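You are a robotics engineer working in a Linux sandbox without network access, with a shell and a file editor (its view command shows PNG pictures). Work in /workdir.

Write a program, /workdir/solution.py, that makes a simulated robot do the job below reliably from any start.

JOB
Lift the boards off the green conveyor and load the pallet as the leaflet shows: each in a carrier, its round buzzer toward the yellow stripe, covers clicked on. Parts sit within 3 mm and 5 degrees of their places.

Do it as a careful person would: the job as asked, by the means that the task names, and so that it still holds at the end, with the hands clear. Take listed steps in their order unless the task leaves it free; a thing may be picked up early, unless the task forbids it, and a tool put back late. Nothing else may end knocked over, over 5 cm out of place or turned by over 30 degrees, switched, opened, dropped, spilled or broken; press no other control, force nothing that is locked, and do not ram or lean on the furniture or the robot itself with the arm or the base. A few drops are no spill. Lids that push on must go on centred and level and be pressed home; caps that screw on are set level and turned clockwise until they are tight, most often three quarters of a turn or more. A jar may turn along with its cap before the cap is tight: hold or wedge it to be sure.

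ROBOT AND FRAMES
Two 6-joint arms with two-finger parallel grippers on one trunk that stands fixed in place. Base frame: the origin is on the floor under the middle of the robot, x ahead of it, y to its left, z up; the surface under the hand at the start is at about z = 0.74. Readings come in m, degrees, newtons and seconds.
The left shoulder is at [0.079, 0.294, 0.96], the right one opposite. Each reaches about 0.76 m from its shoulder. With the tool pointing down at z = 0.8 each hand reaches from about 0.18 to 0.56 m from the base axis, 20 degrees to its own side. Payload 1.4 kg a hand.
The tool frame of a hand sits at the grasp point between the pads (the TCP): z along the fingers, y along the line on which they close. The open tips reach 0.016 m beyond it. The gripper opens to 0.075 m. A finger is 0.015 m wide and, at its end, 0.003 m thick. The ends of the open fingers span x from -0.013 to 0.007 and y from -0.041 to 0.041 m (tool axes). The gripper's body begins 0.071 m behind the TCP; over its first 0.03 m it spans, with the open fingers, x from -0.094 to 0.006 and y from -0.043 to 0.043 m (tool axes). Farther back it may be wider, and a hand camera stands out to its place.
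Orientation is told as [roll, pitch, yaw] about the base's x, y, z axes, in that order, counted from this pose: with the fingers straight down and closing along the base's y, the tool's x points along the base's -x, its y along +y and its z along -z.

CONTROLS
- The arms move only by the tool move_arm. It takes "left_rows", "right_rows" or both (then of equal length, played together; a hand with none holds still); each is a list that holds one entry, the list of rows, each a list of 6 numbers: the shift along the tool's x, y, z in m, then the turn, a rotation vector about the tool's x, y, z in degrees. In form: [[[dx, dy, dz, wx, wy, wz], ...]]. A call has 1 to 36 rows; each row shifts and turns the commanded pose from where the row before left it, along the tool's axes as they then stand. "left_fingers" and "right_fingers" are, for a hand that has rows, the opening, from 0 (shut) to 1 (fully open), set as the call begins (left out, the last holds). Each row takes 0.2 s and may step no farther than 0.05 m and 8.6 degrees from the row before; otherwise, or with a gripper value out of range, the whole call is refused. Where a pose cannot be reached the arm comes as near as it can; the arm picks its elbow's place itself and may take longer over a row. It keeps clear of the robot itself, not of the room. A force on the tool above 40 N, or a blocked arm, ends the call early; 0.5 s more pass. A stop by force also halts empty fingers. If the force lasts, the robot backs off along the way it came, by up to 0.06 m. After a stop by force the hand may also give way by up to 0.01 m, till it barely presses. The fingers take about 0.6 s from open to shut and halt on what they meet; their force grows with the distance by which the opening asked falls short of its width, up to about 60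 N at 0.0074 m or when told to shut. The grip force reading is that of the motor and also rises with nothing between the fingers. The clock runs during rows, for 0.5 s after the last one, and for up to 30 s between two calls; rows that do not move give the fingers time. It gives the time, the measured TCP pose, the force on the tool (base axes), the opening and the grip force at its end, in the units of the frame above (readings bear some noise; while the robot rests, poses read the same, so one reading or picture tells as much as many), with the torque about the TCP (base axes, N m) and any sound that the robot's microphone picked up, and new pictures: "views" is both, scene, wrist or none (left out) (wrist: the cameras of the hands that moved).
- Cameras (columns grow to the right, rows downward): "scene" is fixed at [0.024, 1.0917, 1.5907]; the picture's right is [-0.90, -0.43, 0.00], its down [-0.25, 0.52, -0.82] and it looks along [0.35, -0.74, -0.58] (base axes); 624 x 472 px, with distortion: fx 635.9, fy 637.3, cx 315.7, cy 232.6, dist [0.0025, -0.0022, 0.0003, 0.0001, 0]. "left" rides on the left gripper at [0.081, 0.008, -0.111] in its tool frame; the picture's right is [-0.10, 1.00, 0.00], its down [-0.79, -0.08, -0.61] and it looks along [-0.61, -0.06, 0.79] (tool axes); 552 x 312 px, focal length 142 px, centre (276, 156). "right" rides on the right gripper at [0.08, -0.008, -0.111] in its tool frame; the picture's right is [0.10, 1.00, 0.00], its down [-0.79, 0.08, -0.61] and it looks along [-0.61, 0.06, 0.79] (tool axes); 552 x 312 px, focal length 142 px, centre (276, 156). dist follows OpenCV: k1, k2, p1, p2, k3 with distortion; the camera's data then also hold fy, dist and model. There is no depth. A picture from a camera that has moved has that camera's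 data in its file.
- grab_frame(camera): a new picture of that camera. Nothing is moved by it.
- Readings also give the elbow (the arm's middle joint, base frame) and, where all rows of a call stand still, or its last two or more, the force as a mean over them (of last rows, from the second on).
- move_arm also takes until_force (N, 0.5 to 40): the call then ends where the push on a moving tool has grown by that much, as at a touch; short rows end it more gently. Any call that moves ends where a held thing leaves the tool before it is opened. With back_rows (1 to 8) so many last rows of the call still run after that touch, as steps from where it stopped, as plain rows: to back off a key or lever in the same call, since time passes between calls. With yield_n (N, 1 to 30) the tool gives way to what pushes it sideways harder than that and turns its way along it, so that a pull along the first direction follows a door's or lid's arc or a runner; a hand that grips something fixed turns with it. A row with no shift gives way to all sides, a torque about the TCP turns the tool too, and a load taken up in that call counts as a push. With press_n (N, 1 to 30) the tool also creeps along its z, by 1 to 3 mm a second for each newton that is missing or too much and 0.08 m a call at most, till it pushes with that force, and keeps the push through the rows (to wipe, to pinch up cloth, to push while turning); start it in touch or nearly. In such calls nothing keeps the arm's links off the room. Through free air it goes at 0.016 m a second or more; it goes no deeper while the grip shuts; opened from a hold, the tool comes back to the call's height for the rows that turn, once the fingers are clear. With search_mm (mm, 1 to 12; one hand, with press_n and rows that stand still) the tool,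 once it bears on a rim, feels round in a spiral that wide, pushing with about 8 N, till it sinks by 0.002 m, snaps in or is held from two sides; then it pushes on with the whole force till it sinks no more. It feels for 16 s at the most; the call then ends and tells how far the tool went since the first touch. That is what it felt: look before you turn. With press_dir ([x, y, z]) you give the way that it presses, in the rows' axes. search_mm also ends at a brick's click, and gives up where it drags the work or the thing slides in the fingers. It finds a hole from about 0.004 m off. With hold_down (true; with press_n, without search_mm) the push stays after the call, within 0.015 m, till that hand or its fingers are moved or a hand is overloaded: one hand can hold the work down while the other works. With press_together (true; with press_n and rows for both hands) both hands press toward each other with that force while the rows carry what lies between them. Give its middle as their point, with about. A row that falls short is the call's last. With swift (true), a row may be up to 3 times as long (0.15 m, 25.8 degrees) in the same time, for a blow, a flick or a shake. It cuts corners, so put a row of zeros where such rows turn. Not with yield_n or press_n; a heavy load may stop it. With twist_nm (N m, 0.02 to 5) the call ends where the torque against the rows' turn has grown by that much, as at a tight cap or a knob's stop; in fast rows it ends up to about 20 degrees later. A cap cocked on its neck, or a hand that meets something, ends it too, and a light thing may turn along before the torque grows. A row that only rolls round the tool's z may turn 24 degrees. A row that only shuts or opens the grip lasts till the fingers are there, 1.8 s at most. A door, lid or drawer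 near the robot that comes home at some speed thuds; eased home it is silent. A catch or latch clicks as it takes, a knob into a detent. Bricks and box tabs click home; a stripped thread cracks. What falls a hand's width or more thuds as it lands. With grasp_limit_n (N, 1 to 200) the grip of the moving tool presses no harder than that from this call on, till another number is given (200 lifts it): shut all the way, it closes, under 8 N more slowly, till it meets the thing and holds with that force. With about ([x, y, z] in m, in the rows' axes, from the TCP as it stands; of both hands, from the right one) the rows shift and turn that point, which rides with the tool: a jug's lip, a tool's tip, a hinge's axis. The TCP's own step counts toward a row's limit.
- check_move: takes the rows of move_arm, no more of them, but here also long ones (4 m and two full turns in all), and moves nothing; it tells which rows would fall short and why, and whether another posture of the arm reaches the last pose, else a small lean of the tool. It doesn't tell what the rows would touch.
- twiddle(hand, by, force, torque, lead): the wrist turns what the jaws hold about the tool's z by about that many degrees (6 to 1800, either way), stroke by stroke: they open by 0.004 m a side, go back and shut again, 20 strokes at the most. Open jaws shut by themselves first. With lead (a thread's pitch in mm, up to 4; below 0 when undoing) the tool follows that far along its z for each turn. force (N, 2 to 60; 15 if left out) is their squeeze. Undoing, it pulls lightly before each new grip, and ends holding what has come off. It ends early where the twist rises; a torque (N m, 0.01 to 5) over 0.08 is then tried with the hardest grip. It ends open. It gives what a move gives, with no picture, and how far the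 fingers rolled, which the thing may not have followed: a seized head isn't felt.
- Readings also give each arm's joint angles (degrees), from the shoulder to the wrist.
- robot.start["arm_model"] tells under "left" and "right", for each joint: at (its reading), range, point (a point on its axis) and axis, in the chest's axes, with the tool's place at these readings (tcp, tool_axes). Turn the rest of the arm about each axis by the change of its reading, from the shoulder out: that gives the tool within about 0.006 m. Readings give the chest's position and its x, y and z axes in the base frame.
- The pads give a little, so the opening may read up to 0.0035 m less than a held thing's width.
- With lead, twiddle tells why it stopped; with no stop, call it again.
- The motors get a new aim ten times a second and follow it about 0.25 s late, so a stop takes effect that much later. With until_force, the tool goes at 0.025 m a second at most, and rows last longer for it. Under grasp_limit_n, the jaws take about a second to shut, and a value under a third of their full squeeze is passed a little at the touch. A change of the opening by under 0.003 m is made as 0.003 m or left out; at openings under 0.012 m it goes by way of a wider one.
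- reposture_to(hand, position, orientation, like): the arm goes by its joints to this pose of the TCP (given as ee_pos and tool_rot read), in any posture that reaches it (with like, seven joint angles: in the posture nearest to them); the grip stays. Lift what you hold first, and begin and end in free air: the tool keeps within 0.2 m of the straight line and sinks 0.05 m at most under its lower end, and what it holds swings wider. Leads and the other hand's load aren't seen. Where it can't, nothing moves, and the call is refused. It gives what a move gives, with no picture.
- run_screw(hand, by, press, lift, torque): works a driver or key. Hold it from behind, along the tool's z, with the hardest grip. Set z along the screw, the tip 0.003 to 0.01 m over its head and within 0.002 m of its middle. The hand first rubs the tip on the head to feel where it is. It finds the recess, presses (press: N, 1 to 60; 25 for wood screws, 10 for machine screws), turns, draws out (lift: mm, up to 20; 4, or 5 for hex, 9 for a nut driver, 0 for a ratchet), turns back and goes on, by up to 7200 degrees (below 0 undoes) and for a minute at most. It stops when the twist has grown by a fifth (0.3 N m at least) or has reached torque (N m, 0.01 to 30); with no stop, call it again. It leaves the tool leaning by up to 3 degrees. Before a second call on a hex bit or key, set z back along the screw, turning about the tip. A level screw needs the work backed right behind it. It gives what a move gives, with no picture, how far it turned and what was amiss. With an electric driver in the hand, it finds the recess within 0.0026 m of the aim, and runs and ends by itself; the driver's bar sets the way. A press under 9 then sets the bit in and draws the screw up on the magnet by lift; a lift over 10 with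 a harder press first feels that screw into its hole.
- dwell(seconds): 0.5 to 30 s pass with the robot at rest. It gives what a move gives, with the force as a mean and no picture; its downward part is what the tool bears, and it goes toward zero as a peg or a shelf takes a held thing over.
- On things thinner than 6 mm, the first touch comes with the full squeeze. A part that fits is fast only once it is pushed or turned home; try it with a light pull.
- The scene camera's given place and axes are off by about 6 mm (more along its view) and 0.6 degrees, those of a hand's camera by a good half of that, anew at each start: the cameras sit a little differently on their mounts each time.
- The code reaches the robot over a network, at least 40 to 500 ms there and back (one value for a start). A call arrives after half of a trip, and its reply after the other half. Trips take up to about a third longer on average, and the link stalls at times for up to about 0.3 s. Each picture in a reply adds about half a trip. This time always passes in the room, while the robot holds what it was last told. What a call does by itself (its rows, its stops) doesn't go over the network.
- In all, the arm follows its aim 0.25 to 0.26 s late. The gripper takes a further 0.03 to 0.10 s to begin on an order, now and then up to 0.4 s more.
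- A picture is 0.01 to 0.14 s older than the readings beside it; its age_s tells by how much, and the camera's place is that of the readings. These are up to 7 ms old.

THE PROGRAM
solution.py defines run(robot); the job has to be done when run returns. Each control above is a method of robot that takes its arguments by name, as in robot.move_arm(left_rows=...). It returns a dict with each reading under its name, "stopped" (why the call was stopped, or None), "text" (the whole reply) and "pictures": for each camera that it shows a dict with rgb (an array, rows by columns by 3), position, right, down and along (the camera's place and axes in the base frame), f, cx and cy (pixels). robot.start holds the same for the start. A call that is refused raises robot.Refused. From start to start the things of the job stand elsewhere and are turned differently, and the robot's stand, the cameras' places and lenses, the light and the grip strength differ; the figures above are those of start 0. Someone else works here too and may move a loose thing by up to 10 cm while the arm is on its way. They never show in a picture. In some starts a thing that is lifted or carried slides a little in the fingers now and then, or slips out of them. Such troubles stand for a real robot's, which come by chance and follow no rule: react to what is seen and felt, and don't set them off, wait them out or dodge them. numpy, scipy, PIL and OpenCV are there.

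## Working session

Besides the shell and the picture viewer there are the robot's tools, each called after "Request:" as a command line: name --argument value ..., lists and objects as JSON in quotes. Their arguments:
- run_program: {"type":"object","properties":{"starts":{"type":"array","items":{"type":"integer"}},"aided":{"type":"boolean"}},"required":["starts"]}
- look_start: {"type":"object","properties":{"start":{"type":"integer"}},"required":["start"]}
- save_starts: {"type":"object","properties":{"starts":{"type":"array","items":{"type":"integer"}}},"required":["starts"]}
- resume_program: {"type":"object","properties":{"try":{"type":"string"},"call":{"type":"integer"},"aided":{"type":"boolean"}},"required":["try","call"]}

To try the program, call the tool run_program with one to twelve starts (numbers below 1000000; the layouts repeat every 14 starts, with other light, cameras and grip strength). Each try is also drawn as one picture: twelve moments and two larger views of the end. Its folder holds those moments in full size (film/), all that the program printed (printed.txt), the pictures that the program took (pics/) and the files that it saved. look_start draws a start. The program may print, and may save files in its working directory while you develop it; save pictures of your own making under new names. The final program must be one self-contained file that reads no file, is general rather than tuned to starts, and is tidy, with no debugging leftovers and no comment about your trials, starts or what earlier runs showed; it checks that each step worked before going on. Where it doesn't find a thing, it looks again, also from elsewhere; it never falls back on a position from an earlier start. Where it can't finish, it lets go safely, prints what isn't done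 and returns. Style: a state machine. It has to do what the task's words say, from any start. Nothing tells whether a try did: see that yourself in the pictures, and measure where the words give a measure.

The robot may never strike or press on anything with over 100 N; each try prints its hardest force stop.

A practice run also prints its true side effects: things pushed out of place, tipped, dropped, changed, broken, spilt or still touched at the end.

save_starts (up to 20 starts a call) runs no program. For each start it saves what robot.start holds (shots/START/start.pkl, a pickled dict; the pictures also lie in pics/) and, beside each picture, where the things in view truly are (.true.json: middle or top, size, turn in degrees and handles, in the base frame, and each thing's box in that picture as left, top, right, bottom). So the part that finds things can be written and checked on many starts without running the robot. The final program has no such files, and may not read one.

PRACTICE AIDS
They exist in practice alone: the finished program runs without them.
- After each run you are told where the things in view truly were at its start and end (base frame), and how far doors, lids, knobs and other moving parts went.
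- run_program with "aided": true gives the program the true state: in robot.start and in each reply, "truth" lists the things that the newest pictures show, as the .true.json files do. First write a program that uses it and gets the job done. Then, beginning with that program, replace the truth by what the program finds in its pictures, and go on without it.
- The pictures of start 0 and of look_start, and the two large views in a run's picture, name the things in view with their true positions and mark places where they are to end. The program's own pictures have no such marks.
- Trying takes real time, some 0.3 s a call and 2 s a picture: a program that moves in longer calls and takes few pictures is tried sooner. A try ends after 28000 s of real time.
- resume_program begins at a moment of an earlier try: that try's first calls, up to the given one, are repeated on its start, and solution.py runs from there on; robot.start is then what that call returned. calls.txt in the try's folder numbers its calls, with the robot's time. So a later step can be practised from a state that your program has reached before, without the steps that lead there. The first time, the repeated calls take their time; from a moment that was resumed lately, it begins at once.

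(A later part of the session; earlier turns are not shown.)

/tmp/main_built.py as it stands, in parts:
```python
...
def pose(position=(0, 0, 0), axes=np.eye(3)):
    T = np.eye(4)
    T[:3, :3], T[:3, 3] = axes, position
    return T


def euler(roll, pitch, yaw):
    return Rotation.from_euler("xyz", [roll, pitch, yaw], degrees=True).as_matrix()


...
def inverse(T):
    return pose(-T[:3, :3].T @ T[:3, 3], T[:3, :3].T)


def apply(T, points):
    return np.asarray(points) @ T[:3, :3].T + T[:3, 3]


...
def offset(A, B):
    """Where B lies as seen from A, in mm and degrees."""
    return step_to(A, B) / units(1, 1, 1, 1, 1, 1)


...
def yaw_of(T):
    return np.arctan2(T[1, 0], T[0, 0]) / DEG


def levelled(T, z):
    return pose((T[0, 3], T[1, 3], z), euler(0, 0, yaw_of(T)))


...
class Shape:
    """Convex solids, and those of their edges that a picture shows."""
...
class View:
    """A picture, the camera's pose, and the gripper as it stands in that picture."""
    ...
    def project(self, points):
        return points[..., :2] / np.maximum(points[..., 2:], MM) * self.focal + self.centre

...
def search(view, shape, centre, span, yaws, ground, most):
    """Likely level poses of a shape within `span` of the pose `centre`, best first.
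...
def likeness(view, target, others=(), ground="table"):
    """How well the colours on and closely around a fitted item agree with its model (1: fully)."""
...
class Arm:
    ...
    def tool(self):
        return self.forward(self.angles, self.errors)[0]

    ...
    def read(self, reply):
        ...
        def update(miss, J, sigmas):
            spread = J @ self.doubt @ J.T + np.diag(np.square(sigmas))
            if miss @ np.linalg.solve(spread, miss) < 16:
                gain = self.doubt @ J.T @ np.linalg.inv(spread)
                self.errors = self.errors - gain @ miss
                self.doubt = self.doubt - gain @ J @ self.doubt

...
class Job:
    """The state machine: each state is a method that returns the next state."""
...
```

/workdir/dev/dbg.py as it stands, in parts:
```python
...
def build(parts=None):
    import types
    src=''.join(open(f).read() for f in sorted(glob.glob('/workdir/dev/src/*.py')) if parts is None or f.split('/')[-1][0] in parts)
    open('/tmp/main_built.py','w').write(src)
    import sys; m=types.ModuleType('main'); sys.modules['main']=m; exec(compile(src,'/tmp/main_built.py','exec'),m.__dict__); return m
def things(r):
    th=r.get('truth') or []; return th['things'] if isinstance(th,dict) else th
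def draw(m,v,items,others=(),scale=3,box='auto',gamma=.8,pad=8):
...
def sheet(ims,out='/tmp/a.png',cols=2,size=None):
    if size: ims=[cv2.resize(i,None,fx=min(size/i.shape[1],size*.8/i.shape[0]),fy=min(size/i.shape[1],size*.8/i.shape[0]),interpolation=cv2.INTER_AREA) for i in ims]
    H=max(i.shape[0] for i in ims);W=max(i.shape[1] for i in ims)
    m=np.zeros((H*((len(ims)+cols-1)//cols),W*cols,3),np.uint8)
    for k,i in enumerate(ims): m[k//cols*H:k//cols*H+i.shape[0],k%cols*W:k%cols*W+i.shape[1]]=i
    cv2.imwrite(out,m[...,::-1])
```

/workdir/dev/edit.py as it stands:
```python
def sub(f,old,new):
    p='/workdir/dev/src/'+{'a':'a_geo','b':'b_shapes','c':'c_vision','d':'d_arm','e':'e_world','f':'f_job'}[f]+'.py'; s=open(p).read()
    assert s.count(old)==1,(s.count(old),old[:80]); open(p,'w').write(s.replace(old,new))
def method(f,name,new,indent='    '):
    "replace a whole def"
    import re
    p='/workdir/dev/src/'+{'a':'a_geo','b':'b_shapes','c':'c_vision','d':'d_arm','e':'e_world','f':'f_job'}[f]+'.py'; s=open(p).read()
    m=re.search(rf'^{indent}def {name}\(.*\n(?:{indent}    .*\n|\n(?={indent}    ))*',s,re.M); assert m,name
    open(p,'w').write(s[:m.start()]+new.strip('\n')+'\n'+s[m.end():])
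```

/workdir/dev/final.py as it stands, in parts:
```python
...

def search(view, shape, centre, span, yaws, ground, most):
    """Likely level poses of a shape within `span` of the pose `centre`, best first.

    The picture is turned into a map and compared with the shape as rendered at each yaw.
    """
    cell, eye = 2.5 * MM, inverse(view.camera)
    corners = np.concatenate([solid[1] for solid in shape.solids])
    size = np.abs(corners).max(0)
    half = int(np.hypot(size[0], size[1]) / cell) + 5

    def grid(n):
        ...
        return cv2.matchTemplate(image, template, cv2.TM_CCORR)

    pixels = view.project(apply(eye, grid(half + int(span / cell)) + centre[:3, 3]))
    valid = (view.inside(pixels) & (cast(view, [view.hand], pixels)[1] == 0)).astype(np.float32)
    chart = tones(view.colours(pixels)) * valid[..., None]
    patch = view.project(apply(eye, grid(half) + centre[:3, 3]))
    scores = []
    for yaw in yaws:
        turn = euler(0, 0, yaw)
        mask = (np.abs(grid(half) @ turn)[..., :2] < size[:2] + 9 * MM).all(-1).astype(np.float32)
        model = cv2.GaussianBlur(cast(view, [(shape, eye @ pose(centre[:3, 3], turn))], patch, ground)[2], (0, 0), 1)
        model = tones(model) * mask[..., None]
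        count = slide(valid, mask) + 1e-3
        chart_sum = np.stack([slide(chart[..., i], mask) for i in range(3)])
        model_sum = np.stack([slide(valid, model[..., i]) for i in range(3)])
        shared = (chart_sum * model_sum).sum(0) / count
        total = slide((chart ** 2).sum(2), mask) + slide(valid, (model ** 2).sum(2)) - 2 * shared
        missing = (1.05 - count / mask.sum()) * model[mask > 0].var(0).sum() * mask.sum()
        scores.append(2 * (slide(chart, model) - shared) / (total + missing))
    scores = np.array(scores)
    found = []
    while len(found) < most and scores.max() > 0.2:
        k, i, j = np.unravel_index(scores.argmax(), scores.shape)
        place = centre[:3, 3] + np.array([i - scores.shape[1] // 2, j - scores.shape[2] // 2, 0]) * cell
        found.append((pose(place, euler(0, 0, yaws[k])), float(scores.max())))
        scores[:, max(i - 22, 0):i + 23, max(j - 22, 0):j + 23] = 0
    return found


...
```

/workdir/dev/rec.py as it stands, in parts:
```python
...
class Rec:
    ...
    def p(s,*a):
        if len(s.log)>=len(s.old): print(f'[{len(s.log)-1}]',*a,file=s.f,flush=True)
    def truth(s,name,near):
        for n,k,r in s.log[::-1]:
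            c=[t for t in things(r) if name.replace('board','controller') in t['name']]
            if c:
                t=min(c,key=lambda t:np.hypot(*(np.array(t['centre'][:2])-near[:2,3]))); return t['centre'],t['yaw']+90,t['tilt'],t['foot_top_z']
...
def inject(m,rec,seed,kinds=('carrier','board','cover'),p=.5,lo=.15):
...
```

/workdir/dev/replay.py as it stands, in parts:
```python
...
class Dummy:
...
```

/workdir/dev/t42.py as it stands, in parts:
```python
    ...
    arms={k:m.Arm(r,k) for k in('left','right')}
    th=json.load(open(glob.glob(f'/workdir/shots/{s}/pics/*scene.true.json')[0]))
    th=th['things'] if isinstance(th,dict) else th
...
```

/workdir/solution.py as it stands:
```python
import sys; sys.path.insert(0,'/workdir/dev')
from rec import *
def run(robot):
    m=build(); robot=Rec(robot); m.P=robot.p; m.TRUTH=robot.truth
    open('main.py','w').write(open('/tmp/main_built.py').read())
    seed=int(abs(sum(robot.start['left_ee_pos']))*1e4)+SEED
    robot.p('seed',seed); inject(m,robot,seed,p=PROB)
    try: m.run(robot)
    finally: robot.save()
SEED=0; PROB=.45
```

```bash
cd /workdir/dev; cat > fall_set.py <<'E'
from replay import *
import replay as RP
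out=[]
def collect(run,upto):
    m=types.ModuleType('main'); sys.modules['main']=m; exec(compile(open(f'/workdir/runs/{run}/main.py').read(),'main','exec'),m.__dict__)
    cwd=os.getcwd(); os.chdir('/tmp'); rec=Rec(Dummy(),(run,upto)); os.chdir(cwd)
    m.P=lambda *a:None; m.TRUTH=rec.truth
    seed=[l.split()[2] for l in open(f'/workdir/runs/{run}/dev.txt') if l.split()[1]=='seed']
    if seed:
        import re; inject(m,rec,int(seed[0]),p=float(re.findall(r'PROB=([\d.]+)',open(f'/workdir/runs/{run}/solution.py').read())[-1]))
    bd=m.Job.backdrop; state=dict(n=0,k=0)
    rc=m.Job.recover
    def recover(job): state['n']+=1; state['k']=0; state['from']=job.arm.tool@job.held; return rc(job)
    m.Job.recover=recover
    def f(job,v):
        o=bd(job,v); by=sys._getframe(1).f_code.co_name
        if state['n'] and state['k']<7 and state.get('part',job.part) is not None:
            state['k']+=1
            out.append(dict(run=run,drop=state['n'],call=len(rec.log)-1,by=by,name=job.part.name,slot=job.part.slot,rgb=v.rgb.astype(np.float16),focal=v.focal,centre=v.centre,camera=v.camera,hand=(v.hand[0].__dict__,v.hand[1]),
                others=[(s.__dict__,T) for s,T in o],truth=things(rec.log[-1][2]),pose=job.part.pose,fell=state['from'],pallet=job.pallet,loaded=[(p.name,p.place) for p in job.parts if p.place is not None]))
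        return o
    m.Job.backdrop=f
    seat=m.Job.seat
    def st(job): state['k']=99; return seat(job)
    m.Job.seat=st
    try: m.Job(rec).run()
    except End: pass
for a in sys.argv[2:]:
    run,upto=a.split(':'); collect(run,int(upto))
pickle.dump(out,open(sys.argv[1],'wb'))
E
(python3 fall_set.py /tmp/f1.pkl 024_start0:335 024_start10:350 024_start11:310 021_start1:45 &  python3 fall_set.py /tmp/f2.pkl 024_start13:225 024_start3:265 024_start7:290 021_start5:40; wait); ls -la /tmp/f?.pkl
```

```text
-rw-r--r-- 1 agent agent 70188032 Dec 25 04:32 /tmp/f1.pkl
-rw-r--r-- 1 agent agent 65813589 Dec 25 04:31 /tmp/f2.pkl
```

```bash
cd /workdir/dev; cat > fs.py <<'E'
from dbg import *
m=build()
def load(files=('/tmp/f1.pkl','/tmp/f2.pkl')):
    D=sum([pickle.load(open(f,'rb')) for f in files],[])
    def sh(d): s=m.Shape(); s.__dict__.update(d); return s
    for d in D:
        d['view']=m.View(dict(rgb=d['rgb'].astype(np.float32),f=d['focal'],cx=d['centre'][0]+.5,cy=d['centre'][1]+.5),1,d['camera'],(sh(d['hand'][0]),d['hand'][1]))
        d['others']=[(sh(s),T) for s,T in d['others']]; del d['rgb']
        s=int(d['run'].split('start')[1]); import json
        th=json.load(open(glob.glob(f'/workdir/shots/{s}/pics/*scene.true.json')[0])); th=th['things'] if isinstance(th,dict) else th
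        nm=d['name'].replace('board','controller')
        c=[t for t in d['truth'] if nm in t['name'] and all(np.linalg.norm(np.subtract(t['centre'],u['centre']))>.003 for u in th)
           and all(np.linalg.norm(t['centre']-m.apply(d['pallet']@T,[0,0,.012]))>.012 for n,T in d['loaded'] if n==d['name'])]
        d['t']=min(c,key=lambda t:np.hypot(*(t['centre'][:2]-d['fell'][:2,3]))) if c else None
    return D
def err(d,T):
    t=d['t']; h={'carrier':.013,'cover':.018}.get(d['name'],.0065)
    e=(m.apply(T,[0,0,h])-t['centre'])*1e3; tilt=np.degrees(np.arccos(T[2,2].clip(-1,1))); dy=(m.yaw_of(T)-t['yaw']-90+90)%180-90
    return np.linalg.norm(e),tilt-t['tilt'],dy
E
cat > t52.py <<'E'
from fs import *
D=load(); ims=[]; seen=set()
for i,d in enumerate(D):
    k=d['run'],d['drop']
    if d['by']=='seek' and k not in seen and d['t']:
        seen.add(k)
        if d['t']['tilt']>=13 or (d['name']=='cover' and d['t']['tilt']>0):
            print(i,k,d['call'],d['name'],d['t']['centre'],d['t']['yaw']+90,d['t']['tilt'],'fell',m.offset(np.eye(4),d['fell'])[[0,1,2,5]].round())
            v=d['view']; c=v.project(m.apply(m.inverse(v.camera),d['t']['centre'])).astype(int); c=np.clip(c,[80,65],v.size-[80,65])
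            ims.append(draw(m,v,[],[],2,box=(c[0]-80,c[1]-65,c[0]+80,c[1]+65))[::-1,::-1])
sheet(ims,cols=4); print(len(D))
E
python3 t52.py
```

```text
7 ('024_start0', 4) 245 cover [0.569, -0.013, 0.765] -7.0 7 fell [551.  -2. 821.  -5.]
10 ('024_start0', 5) 317 cover [0.471, -0.16, 0.785] 27.0 26 fell [ 471. -130.  825.   -1.]
25 ('024_start10', 3) 252 cover [0.517, 0.025, 0.781] 1.0 28 fell [510.  21. 824.   5.]
29 ('024_start10', 4) 342 cover [0.537, 0.027, 0.769] 9.0 13 fell [512.  14. 822.   1.]
46 ('024_start11', 4) 242 green board [0.46, 0.167, 0.794] -17.0 26 fell [466. 179. 845.  -4.]
53 ('024_start11', 5) 292 cover [0.483, 0.008, 0.786] 11.0 28 fell [464.  23. 824.  -3.]
59 ('021_start1', 1) 36 carrier [0.476, -0.148, 0.765] -5.0 14 fell [477. -65. 796.  -8.]
67 ('024_start13', 2) 213 cover [0.494, 0.001, 0.781] -32.0 26 fell [507.  25. 830.  -5.]
89 ('024_start3', 4) 254 green board [0.505, 0.244, 0.814] -5.0 18 fell [507. 240. 843.  -1.]
99 ('024_start7', 2) 79 carrier [0.443, 0.088, 0.773] -13.0 13 fell [445.  84. 797. -14.]
105 ('024_start7', 3) 169 green board [0.448, 0.111, 0.774] -13.0 22 fell [451.  99. 846.  -5.]
115 ('024_start7', 5) 255 green board [0.505, 0.15, 0.766] 173.0 138 fell [492. 197. 845.  -9.]
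125
```

View /tmp/a.png

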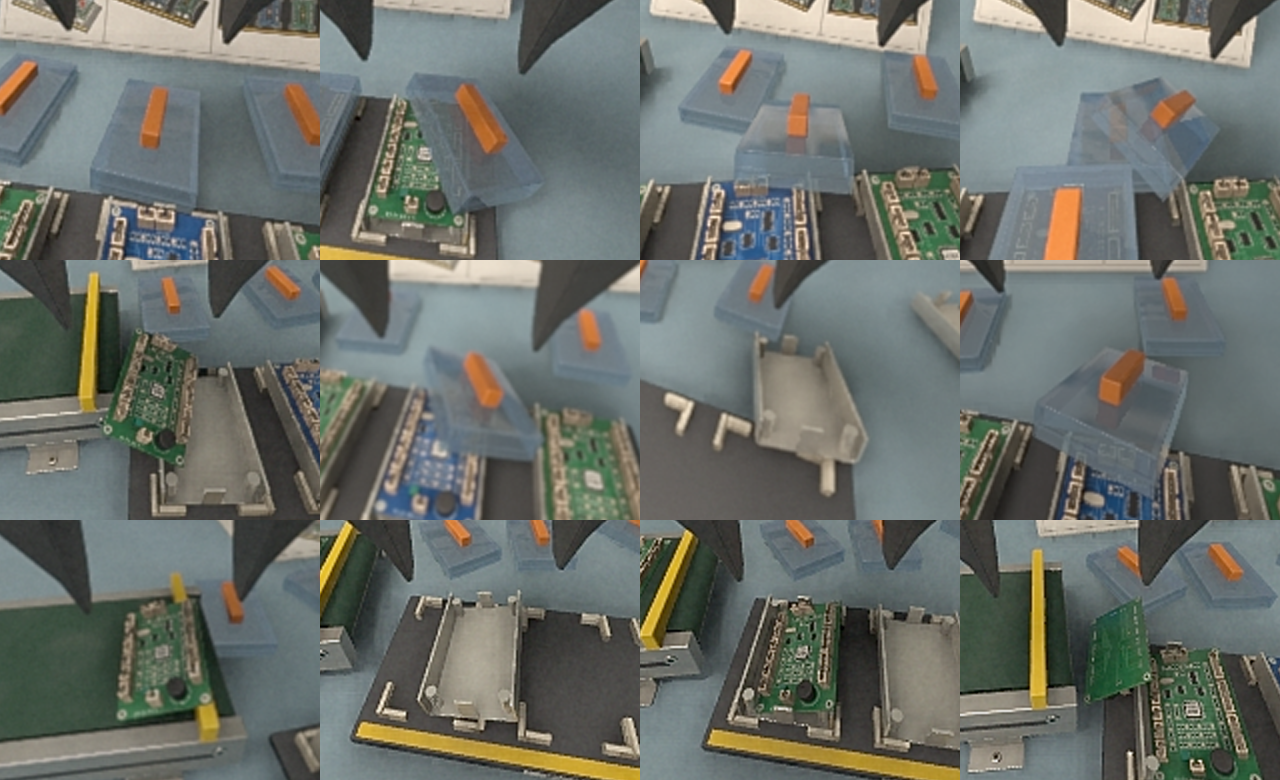

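```bash
cd /workdir/dev; python3 - <<'E'
from edit import *
sub('c','''def search(view, shape, centre, span, yaws, ground, most):
    """Likely level poses of a shape within `span` of the pose `centre`, best first.
''','''def search(view, shape, centre, span, yaws, ground, most, lean=np.eye(3)):
    """Likely poses of a shape within `span` of the pose `centre`, with their scores, best first.
''')
sub('c',"        turn = euler(0, 0, yaw)\n        mask","        turn = euler(0, 0, yaw) @ lean\n        mask")
sub('c',"found.append((pose(place, euler(0, 0, yaws[k])), float(scores.max())))","found.append((pose(place, euler(0, 0, yaws[k]) @ lean), float(scores.max())))")
E
cat > t53.py <<'E'
from fs import *
import sys,time
D=load(); part=int(sys.argv[1])
LEANS=[np.eye(3)]+[m.euler(r,p,0) for r,p in ((12,0),(-12,0),(0,12),(0,-12),(26,0),(-26,0),(0,26),(0,-26),(18,18),(18,-18),(-18,18),(-18,-18))]
out=[]; cnt={}
for i,d in enumerate(D):
    k=d['run'],d['drop']
    if d['by']!='seek' or not d['t'] or d['t']['tilt']>60: continue
    cnt[k]=cnt.get(k,0)+1
    if cnt[k]>2 or list(cnt).index(k)%2!=part: continue
    t0=time.time(); v=d['view']; S=m.SHAPES[d['name']]; others=d['others']
    floors=[(.74,'table'),(.76,'plate' if others else 'table'),(.78,'plate' if others else 'table')]+[(.80,'belt')]*('board' in d['name'])
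    starts=[]
    for h,g in floors:
        for rank,(s,sc) in enumerate(m.search(v,S,m.levelled(d['fell'],h),.12,m.yaw_of(d['fell'])+np.arange(-90,90,10),g,3)):
            for li,lean in enumerate(LEANS):
                starts+=[(sc2,T,g,rank,h,li) for T,sc2 in m.search(v,S,s,.025,m.yaw_of(s)+np.arange(-24,25,8),g,1,lean)]
    t1=time.time(); starts.sort(key=lambda x:-x[0]); res=[]
    near=[x for x in starts if err(d,x[1])[0]<45]
    for sc,T,g,rank,h,li in near[:24]:
        st=m.inverse(v.camera)@T; oth=[v.hand,*others]; gg='belt' if g=='belt' else 'table'
        seen,share=m.fit(v,S,st,m.ASKEW,oth,m.WIDE,gg); like=m.likeness(v,(S,seen),oth,gg)
        res.append((sc,share,like,v.camera@seen,T,rank,h,li))
    ok=[j for j,r in enumerate(res) if np.all(np.abs(err(d,r[3]))<[9,5,5])]
    b=max(res,key=lambda r:r[1]+r[2]) if res else None
    print(i,d['run'][4:],d['name'][:5],d['t']['tilt'],'top',round(starts[0][0],2),'near',round(near[0][0],2) if near else None,'ok',ok[:5],len(ok),b and (np.array(err(d,b[3])).round(),round(b[1],2),round(b[2],2)),'wrong',np.round(max([r[1:3] for j,r in enumerate(res) if j not in ok],key=sum,default=(0,0)),2),f'{t1-t0:.0f}s {time.time()-t1:.0f}s',flush=True)
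    out.append((i,starts,res))
pickle.dump(out,open(f'/tmp/r{part}.pkl','wb'))
E
(OMP_NUM_THREADS=1 python3 t53.py 0 > /tmp/o0 & OMP_NUM_THREADS=1 python3 t53.py 1 >/tmp/o1; wait); cat /tmp/o0 /tmp/o1 | sort -n | sed 's/array//; s/  */ /g'
```

```text
0 start0 carri 0 top 0.79 near 0.79 ok [0, 2, 6, 7, 8] 9 (([2., 1., 1.]), 0.87, 0.88) wrong [0.8 0.88] 2s 1s
4 start0 green 0 top 0.6 near 0.6 ok [0, 1, 2, 3, 4] 18 (([7., 1., 0.]), 0.68, 0.71) wrong [0.54 0.7 ] 3s 2s
7 start0 cover 7 top 0.92 near 0.91 ok [0, 1, 3, 4, 5] 16 (([ 5., -1., -0.]), 0.87, 0.95) wrong [0.74 0.93] 4s 2s
10 start0 cover 26 top 0.82 near 0.8 ok [3, 8, 14, 19, 21] 5 (([4., 0., 0.]), 0.72, 0.9) wrong [0.49 0.78] 4s 2s
17 start10 carri 0 top 0.8 near 0.8 ok [0, 2, 4, 8, 13] 7 (([3., 2., 1.]), 0.82, 0.88) wrong [0.77 0.84] 4s 2s
20 start10 green 3 top 0.63 near 0.63 ok [0, 1, 2, 3, 4] 12 (([ 5., 2., -1.]), 0.69, 0.72) wrong [0.62 0.71] 3s 3s
25 start10 cover 28 top 0.9 near 0.75 ok [12] 1 (([ 7., -1., -1.]), 0.49, 0.77) wrong [0.46 0.73] 4s 2s
29 start10 cover 13 top 0.83 near 0.63 ok [] 0 (([ 46., 20., -37.]), 0.67, 0.82) wrong [0.67 0.82] 4s 1s
33 start11 carri 9 top 0.54 near 0.54 ok [0, 1, 2, 3, 7] 15 (([ 4., -2., -0.]), 0.8, 0.83) wrong [0.63 0.77] 2s 1s
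38 start11 carri 8 top 0.55 near 0.55 ok [0, 1, 2, 3, 6] 15 (([ 4., -0., -0.]), 0.86, 0.83) wrong [0.58 0.76] 3s 1s
43 start11 green 6 top 0.53 near 0.53 ok [0, 1, 2, 3, 4] 18 (([ 4., -1., -0.]), 0.53, 0.72) wrong [0.41 0.7 ] 3s 2s
46 start11 green 26 top 0.52 near 0.52 ok [0, 1, 2, 3, 4] 8 (([ 3., -1., -2.]), 0.59, 0.73) wrong [0.52 0.7 ] 3s 3s
47 start11 green 26 top 0.52 near 0.52 ok [1, 2, 14, 23] 4 (([ 7., -0., -3.]), 0.55, 0.76) wrong [0.54 0.75] 4s 2s
53 start11 cover 28 top 0.81 near 0.81 ok [] 0 (([30., -6., 10.]), 0.43, 0.72) wrong [0.43 0.72] 4s 2s
55 start11 cover 28 top 0.9 near 0.86 ok [21] 1 (([ 4., -2., 7.]), 0.83, 0.84) wrong [0.83 0.84] 4s 3s
59 start1 carri 14 top 0.64 near 0.64 ok [0, 1, 2, 20, 23] 5 (([ 7., 1., -0.]), 0.71, 0.82) wrong [0.49 0.7 ] 3s 1s
61 start1 carri 14 top 0.64 near 0.64 ok [0, 3] 2 (([ 5., -0., 1.]), 0.87, 0.81) wrong [0.69 0.67] 3s 1s
64 start13 carri 0 top 0.5 near 0.5 ok [4, 6, 10, 12, 14] 11 (([ 5., 3., -1.]), 0.84, 0.77) wrong [0.71 0.76] 2s 1s
67 start13 cover 26 top 0.9 near 0.8 ok [12, 19] 2 (([ 5., -3., -0.]), 0.49, 0.78) wrong [0.43 0.78] 4s 2s
70 start3 carri 8 top 0.61 near 0.61 ok [11, 21] 2 (([13., 11., -1.]), 0.7, 0.74) wrong [0.7 0.74] 3s 2s
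74 start3 carri 9 top 0.6 near 0.6 ok [4, 17, 18, 23] 4 (([ 4., -2., -1.]), 0.72, 0.72) wrong [0.69 0.72] 4s 1s
77 start3 carri 9 top 0.5 near 0.46 ok [1, 2, 5, 7, 10] 7 (([ 3., -1., 0.]), 0.84, 0.81) wrong [0.64 0.77] 3s 1s
83 start3 carri 9 top 0.53 near 0.51 ok [2, 4, 5, 6, 9] 8 (([ 2., -1., 0.]), 0.87, 0.83) wrong [0.66 0.79] 3s 1s
89 start3 green 18 top 0.53 near 0.53 ok [0, 1, 2, 3, 4] 9 (([ 2., -2., -0.]), 0.66, 0.63) wrong [0.62 0.6 ] 5s 1s
93 start7 carri 8 top 0.51 near 0.51 ok [0, 2, 4, 6, 10] 8 (([ 6., -1., 2.]), 0.84, 0.8) wrong [0.77 0.78] 2s 1s
99 start7 carri 13 top 0.5 near 0.5 ok [0, 1, 2, 3, 4] 18 (([ 2., -1., -1.]), 0.83, 0.81) wrong [0.54 0.55] 2s 1s
105 start7 green 22 top 0.48 near 0.48 ok [1, 8, 16, 21, 22] 5 (([12., 5., -0.]), 0.39, 0.69) wrong [0.39 0.69] 2s 2s
106 start7 green 22 top 0.53 near 0.53 ok [0, 1, 3, 7, 22] 6 (([ 5., 3., -1.]), 0.45, 0.72) wrong [0.36 0.7 ] 2s 2s
112 start7 blue 1 top 0.52 near 0.52 ok [0, 1, 2, 4, 6] 11 (([ 5., 2., -1.]), 0.55, 0.69) wrong [0.5 0.66] 5s 1s
122 start5 carri 0 top 0.49 near 0.48 ok [6] 1 (([ 8., 2., -1.]), 0.78, 0.74) wrong [0.67 0.73] 3s 1s
```

```bash
cd /workdir; ls; ls dev dev/src; wc -l dev/src/*.py; cat dev/build.py; cat dev/wrapper_inj.py
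```

```text
dev
pics
runs
shots
solution.py
start0
dev:
__pycache__
arm.py
ba.py
board.pkl
build.py
calib.py
carrier.pkl
collect.py
cover.pkl
crop.py
dbg.py
e1.py
e2.py
edit.py
fall_set.py
falls.py
final.py
flow.sh
fs.py
held_set.py
hs.py
kin.py
mont.py
mounts.pkl
old
palobs2.pkl
plot.py
rec.py
replay.py
seats.py
shapes0.py
show.sh
src
stats.py
t1.py
t10.py
t11.py
t12.py
t13.py
t14.py
t15.py
t16.py
t17.py
t18.py
t19.py
t2.py
t20.py
t21.py
t22.py
t23.py
t24.py
t25.py
t26.py
t27.py
t28.py
t3.py
t30.py
t4.py
t40.py
t41.py
t42.py
t43.py
t44.py
t45.py
t46.py
t47.py
t48.py
t49.py
t5.py
t50.py
t51.py
t52.py
t53.py
t6.py
t7.py
t8.py
t9.py
toolobs.pkl
vis.py
wrapper.py
wrapper_inj.py

dev/src:
a_geo.py
b_shapes.py
c_vision.py
d_arm.py
e_world.py
f_job.py
   90 dev/src/a_geo.py
  140 dev/src/b_shapes.py
  248 dev/src/c_vision.py
  195 dev/src/d_arm.py
  109 dev/src/e_world.py
  576 dev/src/f_job.py
 1358 total
import glob,re
src=''.join(open(f).read() for f in sorted(glob.glob('/workdir/dev/src/*.py')))
out=''.join(l for l in src.splitlines(True) if '#DBG' not in l)
open('/workdir/dev/final.py','w').write(out); compile(out,'final','exec'); print(len(out.splitlines()),'lines')
import sys; sys.path.insert(0,'/workdir/dev')
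from rec import *
def run(robot):
    m=build(); robot=Rec(robot); m.P=robot.p; m.TRUTH=robot.truth
    open('main.py','w').write(open('/tmp/main_built.py').read())
    seed=int(abs(sum(robot.start['left_ee_pos']))*1e4)+SEED
    robot.p('seed',seed); inject(m,robot,seed,p=PROB)
    try: m.run(robot)
    finally: robot.save()
SEED=0; PROB=.35
```

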